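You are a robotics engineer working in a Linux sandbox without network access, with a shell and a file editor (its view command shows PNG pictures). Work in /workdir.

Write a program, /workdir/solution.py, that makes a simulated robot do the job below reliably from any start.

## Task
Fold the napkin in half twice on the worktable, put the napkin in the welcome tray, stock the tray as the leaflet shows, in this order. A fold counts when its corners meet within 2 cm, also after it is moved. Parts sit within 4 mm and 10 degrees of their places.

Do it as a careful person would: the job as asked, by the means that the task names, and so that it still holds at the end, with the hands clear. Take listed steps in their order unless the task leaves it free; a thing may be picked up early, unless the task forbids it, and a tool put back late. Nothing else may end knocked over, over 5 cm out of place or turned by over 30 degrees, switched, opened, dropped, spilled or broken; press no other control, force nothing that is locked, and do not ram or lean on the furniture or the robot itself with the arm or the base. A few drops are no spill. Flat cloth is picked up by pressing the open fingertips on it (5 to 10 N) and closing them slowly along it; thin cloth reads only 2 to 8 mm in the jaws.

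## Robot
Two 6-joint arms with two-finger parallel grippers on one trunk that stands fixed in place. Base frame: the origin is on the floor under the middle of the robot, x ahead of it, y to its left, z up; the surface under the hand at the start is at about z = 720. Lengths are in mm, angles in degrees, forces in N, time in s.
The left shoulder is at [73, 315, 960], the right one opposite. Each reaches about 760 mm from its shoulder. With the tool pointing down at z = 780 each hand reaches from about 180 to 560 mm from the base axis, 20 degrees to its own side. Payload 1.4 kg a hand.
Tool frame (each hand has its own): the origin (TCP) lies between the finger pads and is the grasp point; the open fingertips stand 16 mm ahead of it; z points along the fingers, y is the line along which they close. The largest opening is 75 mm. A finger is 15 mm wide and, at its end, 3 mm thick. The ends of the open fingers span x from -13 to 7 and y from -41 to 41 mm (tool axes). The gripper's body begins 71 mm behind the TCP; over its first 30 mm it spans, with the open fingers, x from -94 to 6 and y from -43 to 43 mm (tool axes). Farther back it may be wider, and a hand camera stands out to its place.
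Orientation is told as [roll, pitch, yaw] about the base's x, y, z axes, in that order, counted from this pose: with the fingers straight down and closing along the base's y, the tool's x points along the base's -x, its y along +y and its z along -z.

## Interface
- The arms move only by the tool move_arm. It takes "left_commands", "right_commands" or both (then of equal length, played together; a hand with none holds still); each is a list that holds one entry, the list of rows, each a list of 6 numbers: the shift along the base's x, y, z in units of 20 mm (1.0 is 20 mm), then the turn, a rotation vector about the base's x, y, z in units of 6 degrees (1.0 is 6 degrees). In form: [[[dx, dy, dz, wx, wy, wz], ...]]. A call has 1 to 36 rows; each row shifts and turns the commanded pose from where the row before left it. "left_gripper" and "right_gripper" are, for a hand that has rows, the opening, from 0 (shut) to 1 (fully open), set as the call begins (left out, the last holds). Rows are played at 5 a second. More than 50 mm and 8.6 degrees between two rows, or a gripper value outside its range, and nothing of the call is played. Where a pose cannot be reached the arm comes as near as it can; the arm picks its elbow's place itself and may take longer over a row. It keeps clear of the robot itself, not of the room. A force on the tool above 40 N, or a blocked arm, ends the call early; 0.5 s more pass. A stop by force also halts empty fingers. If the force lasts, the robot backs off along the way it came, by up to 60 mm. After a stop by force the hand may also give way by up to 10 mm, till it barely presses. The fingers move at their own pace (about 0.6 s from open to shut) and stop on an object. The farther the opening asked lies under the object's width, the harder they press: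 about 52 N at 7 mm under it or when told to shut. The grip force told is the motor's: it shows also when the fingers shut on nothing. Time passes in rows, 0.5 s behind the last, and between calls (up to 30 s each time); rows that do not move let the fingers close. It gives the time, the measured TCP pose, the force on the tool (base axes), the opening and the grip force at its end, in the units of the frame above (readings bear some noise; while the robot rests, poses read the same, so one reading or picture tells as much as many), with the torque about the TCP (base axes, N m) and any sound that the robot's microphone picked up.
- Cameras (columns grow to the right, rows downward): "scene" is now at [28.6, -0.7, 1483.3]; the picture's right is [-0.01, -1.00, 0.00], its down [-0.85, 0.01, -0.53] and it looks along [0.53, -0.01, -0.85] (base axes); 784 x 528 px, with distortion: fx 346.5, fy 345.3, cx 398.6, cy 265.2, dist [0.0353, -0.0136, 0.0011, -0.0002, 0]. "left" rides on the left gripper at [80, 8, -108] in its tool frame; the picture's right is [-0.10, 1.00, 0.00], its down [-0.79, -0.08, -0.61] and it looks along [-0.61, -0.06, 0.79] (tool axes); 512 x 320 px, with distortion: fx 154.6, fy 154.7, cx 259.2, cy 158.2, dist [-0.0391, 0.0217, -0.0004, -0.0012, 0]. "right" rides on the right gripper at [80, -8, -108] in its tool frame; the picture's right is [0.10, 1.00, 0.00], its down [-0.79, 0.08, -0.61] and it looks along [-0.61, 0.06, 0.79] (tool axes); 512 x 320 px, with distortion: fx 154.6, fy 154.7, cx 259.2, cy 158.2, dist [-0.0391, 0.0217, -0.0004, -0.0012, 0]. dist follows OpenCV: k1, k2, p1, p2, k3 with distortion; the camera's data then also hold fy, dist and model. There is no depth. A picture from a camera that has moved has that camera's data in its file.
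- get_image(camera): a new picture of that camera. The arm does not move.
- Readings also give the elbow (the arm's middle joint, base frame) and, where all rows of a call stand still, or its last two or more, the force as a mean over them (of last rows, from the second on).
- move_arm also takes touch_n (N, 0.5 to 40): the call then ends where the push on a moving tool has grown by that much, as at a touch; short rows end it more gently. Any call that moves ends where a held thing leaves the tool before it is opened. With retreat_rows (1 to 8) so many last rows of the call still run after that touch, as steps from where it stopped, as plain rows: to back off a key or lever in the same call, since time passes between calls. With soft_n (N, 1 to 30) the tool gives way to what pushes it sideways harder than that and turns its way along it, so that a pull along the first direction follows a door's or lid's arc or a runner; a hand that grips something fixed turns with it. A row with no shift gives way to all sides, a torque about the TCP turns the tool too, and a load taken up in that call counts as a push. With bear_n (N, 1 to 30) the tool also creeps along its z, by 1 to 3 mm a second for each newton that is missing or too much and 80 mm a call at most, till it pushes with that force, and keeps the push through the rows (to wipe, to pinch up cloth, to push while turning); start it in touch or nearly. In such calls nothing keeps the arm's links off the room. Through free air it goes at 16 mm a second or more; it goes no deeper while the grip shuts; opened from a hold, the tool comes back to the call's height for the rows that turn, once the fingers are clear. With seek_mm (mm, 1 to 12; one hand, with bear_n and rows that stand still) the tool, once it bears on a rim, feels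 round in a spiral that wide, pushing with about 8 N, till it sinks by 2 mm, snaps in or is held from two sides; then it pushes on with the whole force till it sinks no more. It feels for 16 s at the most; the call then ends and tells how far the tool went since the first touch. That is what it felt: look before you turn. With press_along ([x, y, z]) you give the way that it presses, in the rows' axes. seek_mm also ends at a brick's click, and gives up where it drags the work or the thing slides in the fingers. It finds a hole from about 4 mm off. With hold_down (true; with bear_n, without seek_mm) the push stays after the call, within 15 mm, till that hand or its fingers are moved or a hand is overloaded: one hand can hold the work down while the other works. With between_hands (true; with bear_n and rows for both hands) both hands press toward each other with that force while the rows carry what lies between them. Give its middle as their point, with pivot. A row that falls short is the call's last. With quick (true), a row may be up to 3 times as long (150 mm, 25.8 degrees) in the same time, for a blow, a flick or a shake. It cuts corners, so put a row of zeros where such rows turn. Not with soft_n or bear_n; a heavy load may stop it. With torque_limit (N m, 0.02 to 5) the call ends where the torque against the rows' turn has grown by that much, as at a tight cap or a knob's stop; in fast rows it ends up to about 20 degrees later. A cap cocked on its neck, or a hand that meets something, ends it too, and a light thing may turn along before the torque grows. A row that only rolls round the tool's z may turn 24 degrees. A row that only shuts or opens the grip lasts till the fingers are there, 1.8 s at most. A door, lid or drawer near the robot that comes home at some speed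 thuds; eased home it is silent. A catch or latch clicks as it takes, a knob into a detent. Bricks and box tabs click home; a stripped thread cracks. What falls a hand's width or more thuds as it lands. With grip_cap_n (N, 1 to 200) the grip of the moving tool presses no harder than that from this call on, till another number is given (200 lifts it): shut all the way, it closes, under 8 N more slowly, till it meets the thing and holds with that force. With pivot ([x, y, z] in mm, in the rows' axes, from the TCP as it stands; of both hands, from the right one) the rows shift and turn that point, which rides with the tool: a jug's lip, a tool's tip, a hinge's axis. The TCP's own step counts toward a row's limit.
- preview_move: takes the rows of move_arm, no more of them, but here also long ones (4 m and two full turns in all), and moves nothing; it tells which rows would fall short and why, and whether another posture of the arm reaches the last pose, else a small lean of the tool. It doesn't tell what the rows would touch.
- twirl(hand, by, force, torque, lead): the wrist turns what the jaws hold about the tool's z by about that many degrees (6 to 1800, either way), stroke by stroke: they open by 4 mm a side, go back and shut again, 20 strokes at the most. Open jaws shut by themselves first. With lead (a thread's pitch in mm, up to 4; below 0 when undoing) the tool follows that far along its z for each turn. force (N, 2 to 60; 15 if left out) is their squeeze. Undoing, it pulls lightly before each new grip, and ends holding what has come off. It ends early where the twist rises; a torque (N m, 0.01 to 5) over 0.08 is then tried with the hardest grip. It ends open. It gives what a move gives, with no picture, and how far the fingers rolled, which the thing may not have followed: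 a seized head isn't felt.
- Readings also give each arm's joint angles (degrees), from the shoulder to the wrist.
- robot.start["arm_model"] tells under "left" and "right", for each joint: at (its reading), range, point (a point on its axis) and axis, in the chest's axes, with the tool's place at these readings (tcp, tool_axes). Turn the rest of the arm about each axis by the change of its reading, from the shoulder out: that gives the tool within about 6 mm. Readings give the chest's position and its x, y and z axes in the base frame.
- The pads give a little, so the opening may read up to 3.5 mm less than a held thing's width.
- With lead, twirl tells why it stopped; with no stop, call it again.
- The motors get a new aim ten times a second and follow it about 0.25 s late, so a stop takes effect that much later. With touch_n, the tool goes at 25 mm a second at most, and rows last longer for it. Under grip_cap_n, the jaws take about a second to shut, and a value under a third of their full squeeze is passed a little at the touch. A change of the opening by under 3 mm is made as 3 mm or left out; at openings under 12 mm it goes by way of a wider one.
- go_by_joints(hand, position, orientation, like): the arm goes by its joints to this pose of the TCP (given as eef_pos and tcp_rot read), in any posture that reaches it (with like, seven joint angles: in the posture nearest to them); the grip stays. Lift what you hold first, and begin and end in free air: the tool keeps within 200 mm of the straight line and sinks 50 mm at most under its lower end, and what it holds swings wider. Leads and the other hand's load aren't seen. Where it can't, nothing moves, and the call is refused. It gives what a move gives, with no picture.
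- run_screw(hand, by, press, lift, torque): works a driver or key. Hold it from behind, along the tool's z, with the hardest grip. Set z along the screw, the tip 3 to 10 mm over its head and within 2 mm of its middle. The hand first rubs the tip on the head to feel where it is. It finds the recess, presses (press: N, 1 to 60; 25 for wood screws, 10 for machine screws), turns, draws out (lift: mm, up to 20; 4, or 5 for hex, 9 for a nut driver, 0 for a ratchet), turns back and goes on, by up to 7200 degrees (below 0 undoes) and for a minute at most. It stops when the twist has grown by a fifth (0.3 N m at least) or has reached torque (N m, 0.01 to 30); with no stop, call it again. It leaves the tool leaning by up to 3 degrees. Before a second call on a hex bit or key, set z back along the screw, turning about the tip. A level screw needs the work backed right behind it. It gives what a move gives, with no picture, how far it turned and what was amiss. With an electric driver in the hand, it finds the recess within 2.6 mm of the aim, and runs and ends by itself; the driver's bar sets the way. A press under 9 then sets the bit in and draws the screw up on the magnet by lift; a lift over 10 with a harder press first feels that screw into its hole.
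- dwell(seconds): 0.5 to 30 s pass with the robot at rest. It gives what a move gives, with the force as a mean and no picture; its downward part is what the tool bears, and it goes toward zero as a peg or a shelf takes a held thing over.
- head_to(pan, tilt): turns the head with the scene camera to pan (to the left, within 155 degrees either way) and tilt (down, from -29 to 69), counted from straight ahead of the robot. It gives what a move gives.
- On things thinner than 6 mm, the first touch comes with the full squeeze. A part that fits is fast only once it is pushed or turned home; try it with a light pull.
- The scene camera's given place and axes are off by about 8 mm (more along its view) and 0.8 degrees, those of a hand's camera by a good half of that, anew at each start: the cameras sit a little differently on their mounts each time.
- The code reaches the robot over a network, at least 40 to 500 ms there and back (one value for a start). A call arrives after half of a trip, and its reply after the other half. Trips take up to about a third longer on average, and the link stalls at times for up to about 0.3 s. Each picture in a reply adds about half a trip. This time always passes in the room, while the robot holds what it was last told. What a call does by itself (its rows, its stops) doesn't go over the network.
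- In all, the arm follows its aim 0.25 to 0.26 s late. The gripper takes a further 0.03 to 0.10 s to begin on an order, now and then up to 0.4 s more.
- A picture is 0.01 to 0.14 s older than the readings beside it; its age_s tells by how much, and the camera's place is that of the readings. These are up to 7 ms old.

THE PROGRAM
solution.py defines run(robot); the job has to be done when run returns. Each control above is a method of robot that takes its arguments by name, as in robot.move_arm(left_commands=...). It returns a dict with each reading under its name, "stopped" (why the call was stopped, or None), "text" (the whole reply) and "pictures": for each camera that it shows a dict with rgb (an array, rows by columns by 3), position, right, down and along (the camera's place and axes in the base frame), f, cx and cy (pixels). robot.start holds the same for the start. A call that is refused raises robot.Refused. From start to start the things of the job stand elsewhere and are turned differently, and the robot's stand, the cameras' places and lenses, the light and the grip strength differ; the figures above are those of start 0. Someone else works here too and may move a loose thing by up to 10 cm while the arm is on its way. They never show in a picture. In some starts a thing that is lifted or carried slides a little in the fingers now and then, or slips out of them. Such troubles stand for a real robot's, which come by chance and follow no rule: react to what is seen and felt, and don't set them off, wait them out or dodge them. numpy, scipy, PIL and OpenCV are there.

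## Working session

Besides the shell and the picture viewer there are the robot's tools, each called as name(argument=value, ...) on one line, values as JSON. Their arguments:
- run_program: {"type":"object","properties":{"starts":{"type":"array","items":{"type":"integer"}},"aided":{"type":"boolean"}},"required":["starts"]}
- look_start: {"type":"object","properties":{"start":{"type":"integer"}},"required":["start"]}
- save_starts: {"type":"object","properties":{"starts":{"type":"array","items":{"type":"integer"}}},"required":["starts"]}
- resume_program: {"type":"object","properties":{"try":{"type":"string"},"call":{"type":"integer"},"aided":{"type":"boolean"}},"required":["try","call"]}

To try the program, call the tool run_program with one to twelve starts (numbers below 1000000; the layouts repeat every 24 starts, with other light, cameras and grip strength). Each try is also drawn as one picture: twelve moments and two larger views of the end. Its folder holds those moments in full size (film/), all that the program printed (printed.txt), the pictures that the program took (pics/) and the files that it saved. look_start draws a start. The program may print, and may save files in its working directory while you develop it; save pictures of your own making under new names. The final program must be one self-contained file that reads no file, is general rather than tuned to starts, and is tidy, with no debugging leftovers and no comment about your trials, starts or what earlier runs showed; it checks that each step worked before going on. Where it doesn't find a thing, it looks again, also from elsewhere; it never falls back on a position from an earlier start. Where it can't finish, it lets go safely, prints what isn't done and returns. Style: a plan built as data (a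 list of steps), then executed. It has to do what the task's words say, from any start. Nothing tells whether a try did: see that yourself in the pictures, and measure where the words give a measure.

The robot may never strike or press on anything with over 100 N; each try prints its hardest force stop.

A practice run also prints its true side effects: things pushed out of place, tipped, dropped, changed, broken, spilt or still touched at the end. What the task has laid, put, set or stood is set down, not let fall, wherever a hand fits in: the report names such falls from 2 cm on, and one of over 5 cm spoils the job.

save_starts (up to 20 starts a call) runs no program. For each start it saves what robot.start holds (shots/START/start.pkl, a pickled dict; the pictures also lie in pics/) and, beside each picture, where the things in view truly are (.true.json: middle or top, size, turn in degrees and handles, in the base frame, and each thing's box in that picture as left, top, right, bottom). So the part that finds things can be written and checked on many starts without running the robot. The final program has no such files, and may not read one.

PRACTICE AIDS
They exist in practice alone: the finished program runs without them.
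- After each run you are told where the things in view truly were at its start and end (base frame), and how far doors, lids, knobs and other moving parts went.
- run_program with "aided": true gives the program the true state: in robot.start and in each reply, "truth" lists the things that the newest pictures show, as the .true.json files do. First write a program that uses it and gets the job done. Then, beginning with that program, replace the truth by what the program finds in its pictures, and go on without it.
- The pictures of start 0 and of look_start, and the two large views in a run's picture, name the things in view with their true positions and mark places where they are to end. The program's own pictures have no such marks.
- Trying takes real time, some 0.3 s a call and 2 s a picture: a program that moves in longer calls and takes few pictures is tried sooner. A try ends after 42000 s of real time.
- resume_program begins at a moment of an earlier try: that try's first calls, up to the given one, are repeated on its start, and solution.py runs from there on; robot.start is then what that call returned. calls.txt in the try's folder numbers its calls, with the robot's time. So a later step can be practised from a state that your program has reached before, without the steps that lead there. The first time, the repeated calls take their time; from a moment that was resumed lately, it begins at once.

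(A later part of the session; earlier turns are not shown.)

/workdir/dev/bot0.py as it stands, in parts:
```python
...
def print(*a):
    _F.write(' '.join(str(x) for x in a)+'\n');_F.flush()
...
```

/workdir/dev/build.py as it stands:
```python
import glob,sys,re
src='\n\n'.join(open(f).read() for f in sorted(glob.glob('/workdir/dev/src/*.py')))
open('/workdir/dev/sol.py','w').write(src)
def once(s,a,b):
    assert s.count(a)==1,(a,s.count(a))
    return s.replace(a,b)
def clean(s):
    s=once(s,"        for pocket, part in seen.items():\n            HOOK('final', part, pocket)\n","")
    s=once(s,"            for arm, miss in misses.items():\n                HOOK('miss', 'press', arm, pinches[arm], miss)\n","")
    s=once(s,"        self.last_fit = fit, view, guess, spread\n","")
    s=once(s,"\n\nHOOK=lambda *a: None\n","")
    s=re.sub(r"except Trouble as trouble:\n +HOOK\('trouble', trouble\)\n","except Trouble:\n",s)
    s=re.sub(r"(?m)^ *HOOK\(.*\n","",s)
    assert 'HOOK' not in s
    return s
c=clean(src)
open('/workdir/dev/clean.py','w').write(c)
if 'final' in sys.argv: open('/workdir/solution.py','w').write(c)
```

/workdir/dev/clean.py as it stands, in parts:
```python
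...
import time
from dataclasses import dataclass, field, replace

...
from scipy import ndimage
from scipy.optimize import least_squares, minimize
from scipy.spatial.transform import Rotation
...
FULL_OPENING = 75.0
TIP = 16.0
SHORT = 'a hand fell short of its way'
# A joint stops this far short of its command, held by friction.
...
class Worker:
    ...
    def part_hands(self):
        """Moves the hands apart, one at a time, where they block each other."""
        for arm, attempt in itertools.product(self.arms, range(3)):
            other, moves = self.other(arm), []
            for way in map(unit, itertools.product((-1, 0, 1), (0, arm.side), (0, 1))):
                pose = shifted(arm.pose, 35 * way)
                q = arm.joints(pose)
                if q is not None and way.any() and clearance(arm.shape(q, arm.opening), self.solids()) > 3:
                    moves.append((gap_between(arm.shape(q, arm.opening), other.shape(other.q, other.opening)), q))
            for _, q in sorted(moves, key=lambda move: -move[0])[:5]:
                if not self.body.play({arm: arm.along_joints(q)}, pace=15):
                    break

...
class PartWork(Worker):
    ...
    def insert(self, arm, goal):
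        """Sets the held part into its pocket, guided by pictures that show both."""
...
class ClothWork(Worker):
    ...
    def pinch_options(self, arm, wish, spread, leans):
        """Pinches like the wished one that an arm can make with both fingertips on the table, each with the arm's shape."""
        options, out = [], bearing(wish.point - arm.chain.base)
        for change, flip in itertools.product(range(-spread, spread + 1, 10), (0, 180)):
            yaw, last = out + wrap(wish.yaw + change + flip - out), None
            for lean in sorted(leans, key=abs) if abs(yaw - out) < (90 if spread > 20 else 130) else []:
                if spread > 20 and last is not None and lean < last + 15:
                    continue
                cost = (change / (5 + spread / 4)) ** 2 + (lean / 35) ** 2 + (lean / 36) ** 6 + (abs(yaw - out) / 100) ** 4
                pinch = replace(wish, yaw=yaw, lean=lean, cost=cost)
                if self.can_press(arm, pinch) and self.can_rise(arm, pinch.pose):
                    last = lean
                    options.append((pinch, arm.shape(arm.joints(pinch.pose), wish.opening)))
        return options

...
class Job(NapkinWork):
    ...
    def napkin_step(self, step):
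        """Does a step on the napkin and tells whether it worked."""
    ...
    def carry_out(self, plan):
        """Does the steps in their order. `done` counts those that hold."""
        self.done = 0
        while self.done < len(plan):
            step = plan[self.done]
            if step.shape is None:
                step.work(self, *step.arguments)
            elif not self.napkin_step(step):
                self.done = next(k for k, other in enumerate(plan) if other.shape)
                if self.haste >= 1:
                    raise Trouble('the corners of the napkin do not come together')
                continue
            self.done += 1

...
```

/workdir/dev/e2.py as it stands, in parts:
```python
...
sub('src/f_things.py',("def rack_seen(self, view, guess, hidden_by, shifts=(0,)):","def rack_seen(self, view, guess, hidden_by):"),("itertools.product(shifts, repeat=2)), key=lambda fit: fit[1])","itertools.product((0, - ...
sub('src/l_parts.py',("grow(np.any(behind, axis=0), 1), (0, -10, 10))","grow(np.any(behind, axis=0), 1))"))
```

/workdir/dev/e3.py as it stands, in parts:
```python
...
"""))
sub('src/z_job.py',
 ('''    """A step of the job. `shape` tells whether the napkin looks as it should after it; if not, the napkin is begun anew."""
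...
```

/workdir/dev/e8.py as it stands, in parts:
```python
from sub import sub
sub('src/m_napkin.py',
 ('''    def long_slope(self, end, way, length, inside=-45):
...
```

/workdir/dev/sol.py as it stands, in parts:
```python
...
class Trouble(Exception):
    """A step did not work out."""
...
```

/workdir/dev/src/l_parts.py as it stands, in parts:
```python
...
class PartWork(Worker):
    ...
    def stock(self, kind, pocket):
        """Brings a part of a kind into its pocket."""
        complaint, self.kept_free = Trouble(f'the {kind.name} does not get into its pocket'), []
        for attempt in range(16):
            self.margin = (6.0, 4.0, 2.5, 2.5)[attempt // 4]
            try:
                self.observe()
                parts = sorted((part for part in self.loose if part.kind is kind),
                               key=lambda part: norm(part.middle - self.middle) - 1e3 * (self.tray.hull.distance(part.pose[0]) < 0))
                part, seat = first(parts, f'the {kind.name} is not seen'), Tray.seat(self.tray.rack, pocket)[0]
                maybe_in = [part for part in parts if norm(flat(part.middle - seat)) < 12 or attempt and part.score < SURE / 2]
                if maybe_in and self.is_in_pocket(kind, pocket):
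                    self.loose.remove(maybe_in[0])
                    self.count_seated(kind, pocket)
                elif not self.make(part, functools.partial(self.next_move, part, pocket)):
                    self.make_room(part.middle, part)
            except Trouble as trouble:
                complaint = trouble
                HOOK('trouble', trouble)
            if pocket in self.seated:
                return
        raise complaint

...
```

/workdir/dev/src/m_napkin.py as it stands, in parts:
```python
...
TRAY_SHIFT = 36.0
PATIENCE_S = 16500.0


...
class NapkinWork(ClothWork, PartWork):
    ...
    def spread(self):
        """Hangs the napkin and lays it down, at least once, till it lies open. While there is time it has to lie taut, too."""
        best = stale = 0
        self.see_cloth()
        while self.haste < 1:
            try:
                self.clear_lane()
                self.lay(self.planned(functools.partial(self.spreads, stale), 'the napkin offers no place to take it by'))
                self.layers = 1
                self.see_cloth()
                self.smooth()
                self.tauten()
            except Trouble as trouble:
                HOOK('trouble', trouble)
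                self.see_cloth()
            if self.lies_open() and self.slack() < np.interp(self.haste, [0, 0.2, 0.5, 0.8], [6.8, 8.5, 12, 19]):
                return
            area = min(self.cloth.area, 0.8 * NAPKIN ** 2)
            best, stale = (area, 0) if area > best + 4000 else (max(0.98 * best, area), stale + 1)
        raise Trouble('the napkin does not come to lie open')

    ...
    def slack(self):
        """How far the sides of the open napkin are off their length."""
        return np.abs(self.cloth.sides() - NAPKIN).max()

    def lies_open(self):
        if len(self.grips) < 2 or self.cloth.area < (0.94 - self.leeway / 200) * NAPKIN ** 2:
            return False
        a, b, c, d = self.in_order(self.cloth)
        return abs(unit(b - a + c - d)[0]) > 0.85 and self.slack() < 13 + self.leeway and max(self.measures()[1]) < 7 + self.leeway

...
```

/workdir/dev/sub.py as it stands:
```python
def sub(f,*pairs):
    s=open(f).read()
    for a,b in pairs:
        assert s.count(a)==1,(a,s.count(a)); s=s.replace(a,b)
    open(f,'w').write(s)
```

```bash
cd /workdir/dev && cat p_lab21.py | head -80; grep -n "truth" hs.py hl.py | head -20 | cut -c1-200
```

```text
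import sys; sys.path.insert(0,'/workdir/dev')
from hl import *
import hs
class Late(BaseException): pass
def el(): return time.time()-STATE['t0']
_s=Worker.observe
def see(s):
    if el()>STATE.get('limit',5100): raise Late
    return _s(s)
Worker.observe=see
NapkinWork.haste=property(lambda s: np.interp(el(),[2900,4300],[0.1,0.95]))
def G():
    try: return max(gaps())
    except Exception: return 99
def packet(w):
    r=w.is_packet(); log('RES packet',r,G(),*[m.round() for m in w.measures(NapkinWork.from_tip)])
    return r or G()<32 or el()>2800 and w.cloth.area<.4*NAPKIN**2
def intray(w):
    r=w.lies_in_tray(); log('RES tray',r,G(),*[m.round() for m in w.measures(NapkinWork.from_tip)],np.abs((w.cloth.outline-w.tray.bed)@w.tray.axes)[:,:2].max(0).round())
    STATE['again']=r and G()>20 and el()<2800
    return r and not STATE['again'] or el()>2800 and not w.stays_folded() and norm(flat(w.cloth.middle-w.tray.bed))<50
def needs(w): return not STATE.pop('again',0) and (w.stays_folded() or el()>2800 and w.cloth.area<.4*NAPKIN**2)
def stored(f):
    @functools.wraps(f)
    def g(w,*a): store(w,f"{f.__name__}_{STATE['n']}"); return f(w,*a)
    return g
@guarded
def run(robot):
    w=Job(robot); part_hooks(w,nap_hooks(w))
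    P=[PLAN[0]]+[replace(s,work=stored(s.work)) for s in PLAN[1:]]
    P[5]=replace(P[5],shape=packet); P[6]=replace(P[6],shape=intray,needs=needs)
    try: w.carry_out(P[:7]); log('RES napkin done',G())
    except (Late,Trouble) as t: log('RES napkin late',t)
    STATE['limit']=6900
    try: w.carry_out(P[7:]); w.observe(); log('RES done',G())
    except (Late,Trouble) as t: log('RES parts late',t)
hs.py:7:_F=None; STATE=dict(n=0,t=0,truth=None,t0=time.time(),pics=[])
hs.py:15:    if r.get('truth') is not None: STATE['truth']=r['truth']
hs.py:22:def truth(name):
hs.py:23:    T=[t for t in STATE['truth'] or [] if t['name']==name and 'centre' in t]
hs.py:28:    P=STATE['pics']; P.append(dict(n=STATE['n'],view=view,tag=tag,truth=STATE['truth'],**k))
hs.py:61:    off=flat(mid-[t for t in STATE['truth'] if t['name']=='worktable'][0]['top'][:2]); log('map off',off)
hs.py:63:    t=truth('welcome tray'); d=(M.points-t['centre'])@turn(np.radians(t['yaw'])*Z)
hs.py:87:    head,mid=level_on_table(w.body.picture('scene')); STATE['all']=STATE['truth']
hs.py:88:    off=flat(mid-[t for t in STATE['truth'] if t['name']=='worktable'][0]['top'][:2]); log('map off',off)
hs.py:90:    t=truth('welcome tray'); d=(M.points-t['centre'])@turn(np.radians(t['yaw'])*Z)
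hs.py:92:    w.N=N=np.array(truth('napkin')['centre'])
hs.py:104:    t=truth('napkin')
hs.py:118:def OC(): return np.array(truth('napkin')['own_corners'],float)
hs.py:132:    c=w.see_cloth(); STATE['pics'][-1]['cloth']=c; log('SEE',tag,'area',round(c.area/NAPKIN**2,2),'sides',c.sides().round(),'true',truth('napkin')['lies_open'],gaps(),OC()[:,2]-720); return 
hl.py:1:"""logging for the real flow: truth is used for the logs alone"""
hl.py:7:    T=[t for t in STATE['truth'] or [] if KN.get(t['name']) is kind and 'centre' in t]
hl.py:14:    t=tpart(kind,near); y=truth('welcome tray')
hl.py:47:    t0=time.process_time(); _obs(s); T=[t for t in STATE['truth'] or [] if t['name']=='worktable']
hl.py:49:    y=truth('welcome tray'); STATE['pics'][-1].update(parts=list(map(replace,s.loose)),cloth=s.cloth,tray=s.tray)
hl.py:62:    t=truth('napkin')
```

```bash
cd /workdir/dev && python - <<'EOF'
from sub import sub
sub('src/c_arms.py',("TIP = 16.0\n",""))
sub('src/a_geometry.py',("dataclass, field, replace","dataclass, replace"),("least_squares, minimize","least_squares"))
sub('src/k_hands.py',("for arm, attempt in itertools.product(self.arms, range(3)):","for arm, _ in itertools.product(self.arms, range(3)):"))
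sub('src/z_job.py',("""            elif not self.napkin_step(step):
""","""            elif not self.napkin_step(step):
                print(f'Did not work: {step.text}')
"""),("""                continue
            self.done += 1
""","""                continue
            print(f'Done: {step.text}')
            self.done += 1
"""))
EOF
python build.py; cat > /workdir/solution.py <<'EOF'
import sys; sys.path.insert(0,'/workdir/dev')
import clean
clean.PATIENCE_S=1
run=clean.run
EOF
```

```text
(no output)
```

run_program(starts=[1236], aided=true)

```text
start 1236: the program ran to its end; ended at 57 s after 29 calls; force stops 0; side effects: none; picture: runs/134_start1236/film.png
truly, at the start (base frame, mm): napkin middle [507.0, 90.0, 742.0], its own corners [[512.0, 88.0, 720.0], [553.0, 10.0, 725.0], [451.0, 56.0, 721.0], [514.0, 182.0, 721.0]], 20% lying open; worktable top [710.0, 45.0, 720.0], turned -90.0 degrees; welcome tray top [476.0, -158.0, 726.0], turned -173.0 degrees; welcome tray middle [484.0, -220.0, 734.0], turned -173.0 degrees; schnapps flask middle [739.0, 458.0, 740.0], turned -86.0 degrees; cranberry jam jar middle [662.0, 263.0, 740.0], turned 9.0 degrees; apricot jam jar middle [397.0, 311.0, 753.0], turned 63.0 degrees; little honey jar middle [552.0, 342.0, 753.0], turned -86.0 degrees; pewter cup middle [659.0, 370.0, 751.0], turned 114.0 degrees; pewter cup middle [460.0, 437.0, 751.0], turned -21.0 degrees; souvenir cow bell middle [478.0, 337.0, 757.0], turned -86.0 degrees; wooden heart middle [587.0, 460.0, 759.0], turned -92.0 degrees; pantry board middle [515.0, 380.0, 724.0], turned -86.0 degrees
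truly, at the end (base frame, mm): napkin middle [507.0, 90.0, 742.0], its own corners [[512.0, 88.0, 720.0], [553.0, 10.0, 725.0], [451.0, 56.0, 721.0], [514.0, 182.0, 721.0]], 20% lying open; worktable top [710.0, 45.0, 720.0], turned -90.0 degrees; welcome tray top [477.0, -183.0, 726.0], turned -173.0 degrees; welcome tray middle [485.0, -246.0, 734.0], turned -173.0 degrees; schnapps flask middle [739.0, 458.0, 740.0], turned -86.0 degrees; cranberry jam jar middle [662.0, 263.0, 740.0], turned 9.0 degrees; apricot jam jar middle [397.0, 311.0, 753.0], turned 63.0 degrees; little honey jar middle [552.0, 342.0, 753.0], turned -86.0 degrees; pewter cup middle [659.0, 370.0, 751.0], turned 114.0 degrees; pewter cup middle [460.0, 437.0, 751.0], turned -21.0 degrees; souvenir cow bell middle [478.0, 337.0, 757.0], turned -86.0 degrees; wooden heart middle [587.0, 460.0, 759.0], turned -92.0 degrees
Done: find the things on the table
Done: make room beside the tray
Did not work: spread the napkin
Stopped: the corners of the napkin do not come together. Not done: spread the napkin; fold the napkin in half; turn the napkin; fold the napkin in half again; put the napkin in the tray; set the flask in the tray; set the jars in the tray; set the heart and the bell in the tray; set the cups in the tray; check the parts in the tray; leave the tray where it stood
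```

```bash
sed 's/ gap .*//' /tmp/mn_a.txt /tmp/mn_b.txt | cut -c1-200
```

```text
0: cpu 24 lay2@[577.  52.] | lay2e@[506.  35.] | swivel -95 | lay2e@[481.   0.] | [35, 35] | tray lean 5 way -84 askew -26
1: cpu 34 shift[-46.  13.] r564 | lay2@[571. -44.] | lay2e@[500. -45.] | swivel -95 | lay2e@[475. -90.] | [35, 35] | tray lean 0 way -129 askew 6
2: cpu 24 lay2@[615.  88.] | lay2e@[545.  70.] | swivel -95 | lay2e@[520.   0.] | [35, 35] | tray lean 15 way -90 askew -23
3: cpu 25 lay2@[562.   4.] | lay2e@[491.  -5.] | swivel -95 | lay2e@[466.   0.] | [35, 35] | tray lean 5 way -113 askew -12
4: cpu 29 shift[-22.  34.] r555 | lay2@[630. -40.] | lay2e@[559. -45.] | swivel -80 | lay2e@[534.  30.] | [35, 35] | tray lean 20 way -99 askew -29
5: cpu 23 lay2@[568.  20.] | lay2e@[497.   5.] | swivel -95 | lay2e@[472.   0.] | [35, 35] | tray lean 5 way -56 askew -11
6: cpu 27 shift[ 11. -44.] r487 | apric~:l-40>S c3 2s | lay2@[623.  48.] | lay2e@[553.  35.] | swivel -95 | lay2e@[493.   0.] | [35, 35] | tray lean 10 way -119 askew -14
12: cpu 25 shift[ -2. -41.] r538 | lay2@[346. 108.] | lay2e@[551. 100.] | swivel -95 | lay2e@[526.  25.] | [35, 35] | tray lean 20 way -130 askew -2
13: cpu 29 shift[-20. -77.] r536 | lay2@[562.   4.] | lay2e@[492.   0.] | swivel -95 | lay2e@[432.   0.] | [35, 35] | tray lean 0 way -58 askew -13
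14: cpu 34 lay2@[558.   0.] | lay2e@[450.   0.] | swivel -95 | lay2e@[425.   0.] | [35, 35] | tray lean 0 way -71 askew -15
15: cpu 29 shift[-45.   3.] r540 | lay2@[618. -44.] | lay2e@[548. -60.] | swivel -80 | lay2e@[523.  15.] | [25, 40] | tray lean 15 way -145 askew -6
16: cpu 31 lay2@[558.   0.] | lay2e@[450.   0.] | swivel -95 | lay2e@[425.   0.] | [35, 35] | tray lean 0 way -49 askew -18
17: cpu 28 apric:l0>S c0 | lay2@[560. 120.] | lay2e@[489. 115.] | swivel -95 | lay2e@[464.  45.] | [35, 35] | tray lean 10 way -135 askew 3
18: cpu 36 lay2@[562.  64.] | lay2e@[491.  40.] | swivel -95 | lay2e@[466.   0.] | [35, 35] | tray lean 5 way -122 askew -1
19: cpu 37 bell~:l-35>S c6 3s | lay2@[614.   8.] | lay2e@[543.   0.] | swivel -95 | lay2e@[483.   0.] | [35, 35] | tray lean 5 way -135 askew -11
20: cpu 43 shift[-132.  -32.] r544 | cranb~:r46>S c16 | lay2@[622. -88.] | lay2e@[551. -85.] | swivel -65 | lay2e@[ 491. -115.] | [35, 35] | tray lean 0 way -131 askew 7
21: cpu 30 shift[-20. -34.] r557 | lay2@[571.  60.] | lay2e@[501.  35.] | swivel -95 | lay2e@[476.   0.] | [35, 35] | tray lean 5 way -126 askew 3
22: cpu 31 shift[-45.  14.] r612 | lay2@[617.   0.] | lay2e@[547.   0.] | swivel -95 | lay2e@[522.   0.] | [35, 35] | tray lean 15 way -138 askew 7
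23: cpu 31 lay2@[572.   0.] | lay2e@[501.   0.] | swivel -95 | lay2e@[441.   0.] | [35, 35] | tray lean 0 way -74 askew -15
```

```bash
cd /workdir/dev && sed -n 1,40p src/k_hands.py; sed 's/ gap .*//' /tmp/mn_a.txt | tail -5 | cut -c1-200
```

```text
# ---------------------------------------------------------------- moving about

# The point of the shut fingers that touches the table.
NIB = np.array([5.0, 0.0, 13.0])
TRAVEL_Z = 880.0
ARM_GAP = 24.0
HEAD_POSES = [(0, 58), (0, 53), (-8, 60), (8, 60)]


def nib_of(pose):
    return pose[0] + pose[1] @ NIB


def by_nib(point, R):
    return point - R @ NIB, R


class Worker:
    """The robot at its table: pictures, and ways through the room."""

    def __init__(self, robot):
        self.body, self.begun = Body(robot), time.time()
        self.left, self.right = self.arms = self.body.arms
        self.head = self.table = self.tray = self.board = self.leaflet = self.cloth = None
        self.wanted, self.loose, self.seated, self.kept_free = [], [], {}, []

    @property
    def parts(self):
        return self.loose + [Part(kind, Tray.seat(self.tray.rack, pocket)) for pocket, kind in self.seated.items()]

    def things(self, but=None):
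        return [solid for thing in [self.tray, self.board, self.leaflet] + self.parts if thing is not but for solid in thing.solids()]

    def solids(self, but=None):
        return furniture(self.table) + self.things(but) if self.tray else []

    def floor(self, points):
        return np.maximum(self.board.floor(points), self.tray.floor(points))

    def covered(self, eye):
7: cpu 126 shift[-70. 117.] r649 | apric~:l-33>S c6 4s | lay2@[ 628. -108.] | lay2e@[ 558. -100.] | bell:l0>S c1 | honey:l-5>S c4 | swivel -66 | lay2e@[533. -25.] | [35, 35] | tray lean 15 way -127 as
8: cpu 40 shift[-28. 100.] r577 | lay2@[568. -88.] | lay2e@[497. -85.] | swivel -95 | bell:l0>S c1 | lay2e@[472. -10.] | [35, 35] | tray lean 5 way -74 askew -10
9: cpu 35 shift[-43.  14.] r566 | cup~:l-30>S c4 4s | lay2@[622. -84.] | lay2e@[551. -80.] | swivel -65 | lay2e@[526.  -5.] | [35, 35] | tray lean 15 way -83 askew -22
10: cpu 21 lay2@[621.   0.] | lay2e@[551.   0.] | swivel -95 | lay2e@[491.   0.] | [35, 35] | tray lean 10 way -75 askew -24
11: cpu 15 shift[  1. -42.] r481 | apric~:l-40>S c3 | lay2@[566. -24.] | lay2e@[495. -35.] | swivel -95 | bell:l-0>S c1 | lay2e@[470.   0.] | [35, 35] | tray lean 5 way -129 askew -2
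```

```bash
cd /workdir/dev && python - <<'EOF'
from sub import sub
sub('src/k_hands.py',("HEAD_POSES = [(0, 58), (0, 53), (-8, 60), (8, 60)]\n","""HEAD_POSES = [(0, 58), (0, 53), (-8, 60), (8, 60)]
# How long the napkin may be begun anew, and the share of that time after which the whole job is given up.
PATIENCE_S = 8400.0
LAST_CALL = 1.3
"""),("""    @property
    def parts(self):
""","""    @property
    def haste(self):
        \"\"\"The share of the time for the napkin that has been spent.\"\"\"
        return (time.time() - self.begun) / PATIENCE_S

    @property
    def parts(self):
"""))
sub('src/m_napkin.py',("PATIENCE_S = 16500.0\n",""),("""    @property
    def haste(self):
        \"\"\"The share of the time for the napkin that has been spent.\"\"\"
        return (time.time() - self.begun) / PATIENCE_S

""",""),
("        best = stale = 0\n","        best = stale = lays = 0\n"),
("""            if self.lies_open() and self.slack() < np.interp(self.haste, [0, 0.2, 0.5, 0.8], [6.8, 8.5, 12, 19]):
                return
""","""            if self.lies_open() and self.slack() < np.interp(max(self.haste, lays / 25), [0, 0.2, 0.5, 0.8], [6.8, 8.5, 12, 19]):
                return
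            lays += 1
"""))
sub('src/l_parts.py',("""        for attempt in range(16):
            self.margin =""","""        for attempt in range(16):
            if self.haste > LAST_CALL:
                raise Trouble('the time is up')
            self.margin ="""))
EOF
python build.py final && timeout 100 python mn.py 3 | sed 's/ gap .*//' | cut -c1-200 & (sleep 2; cd /workdir/dev; timeout 60 python mp.py 3 | sed 's/ gap .*//' | cut -c1-300); wait; python -c "
import ast;ast.parse(open('/workdir/solution.py').read())"; grep -n "PATIENCE_S\|LAST_CALL\|open(" /workdir/solution.py | grep -v lies_open; cp -r src src_old27
```

```text
3: cpu 14 lay2@[562.   4.] | lay2e@[491.  -5.] | swivel -95 | lay2e@[466.   0.] | [35, 35] | tray lean 5 way -113 askew -12
Done: make room beside the tray
Done: spread the napkin
Done: fold the napkin in half
Done: turn the napkin
Done: fold the napkin in half again
Done: put the napkin in the tray
3: cpu 7+17 fits 0.97 0.94 0.67 flask~:l10>L c1 | cranb~:l30>L c2 4s | apric~:l-40>S c3 | honey:l0>S c0 | heart~:l-1>L c4 3s | bell:l-5>S c1 | cup:l-0>S c0 | look11111111 lev 80
1633:PATIENCE_S = 8400.0
1634:LAST_CALL = 1.3
1657:        return (time.time() - self.begun) / PATIENCE_S
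2347:            if self.haste > LAST_CALL:
```

```bash
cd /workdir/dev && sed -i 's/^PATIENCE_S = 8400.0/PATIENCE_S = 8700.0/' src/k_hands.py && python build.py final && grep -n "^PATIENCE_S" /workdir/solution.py
```

```text
1633:PATIENCE_S = 8700.0
```

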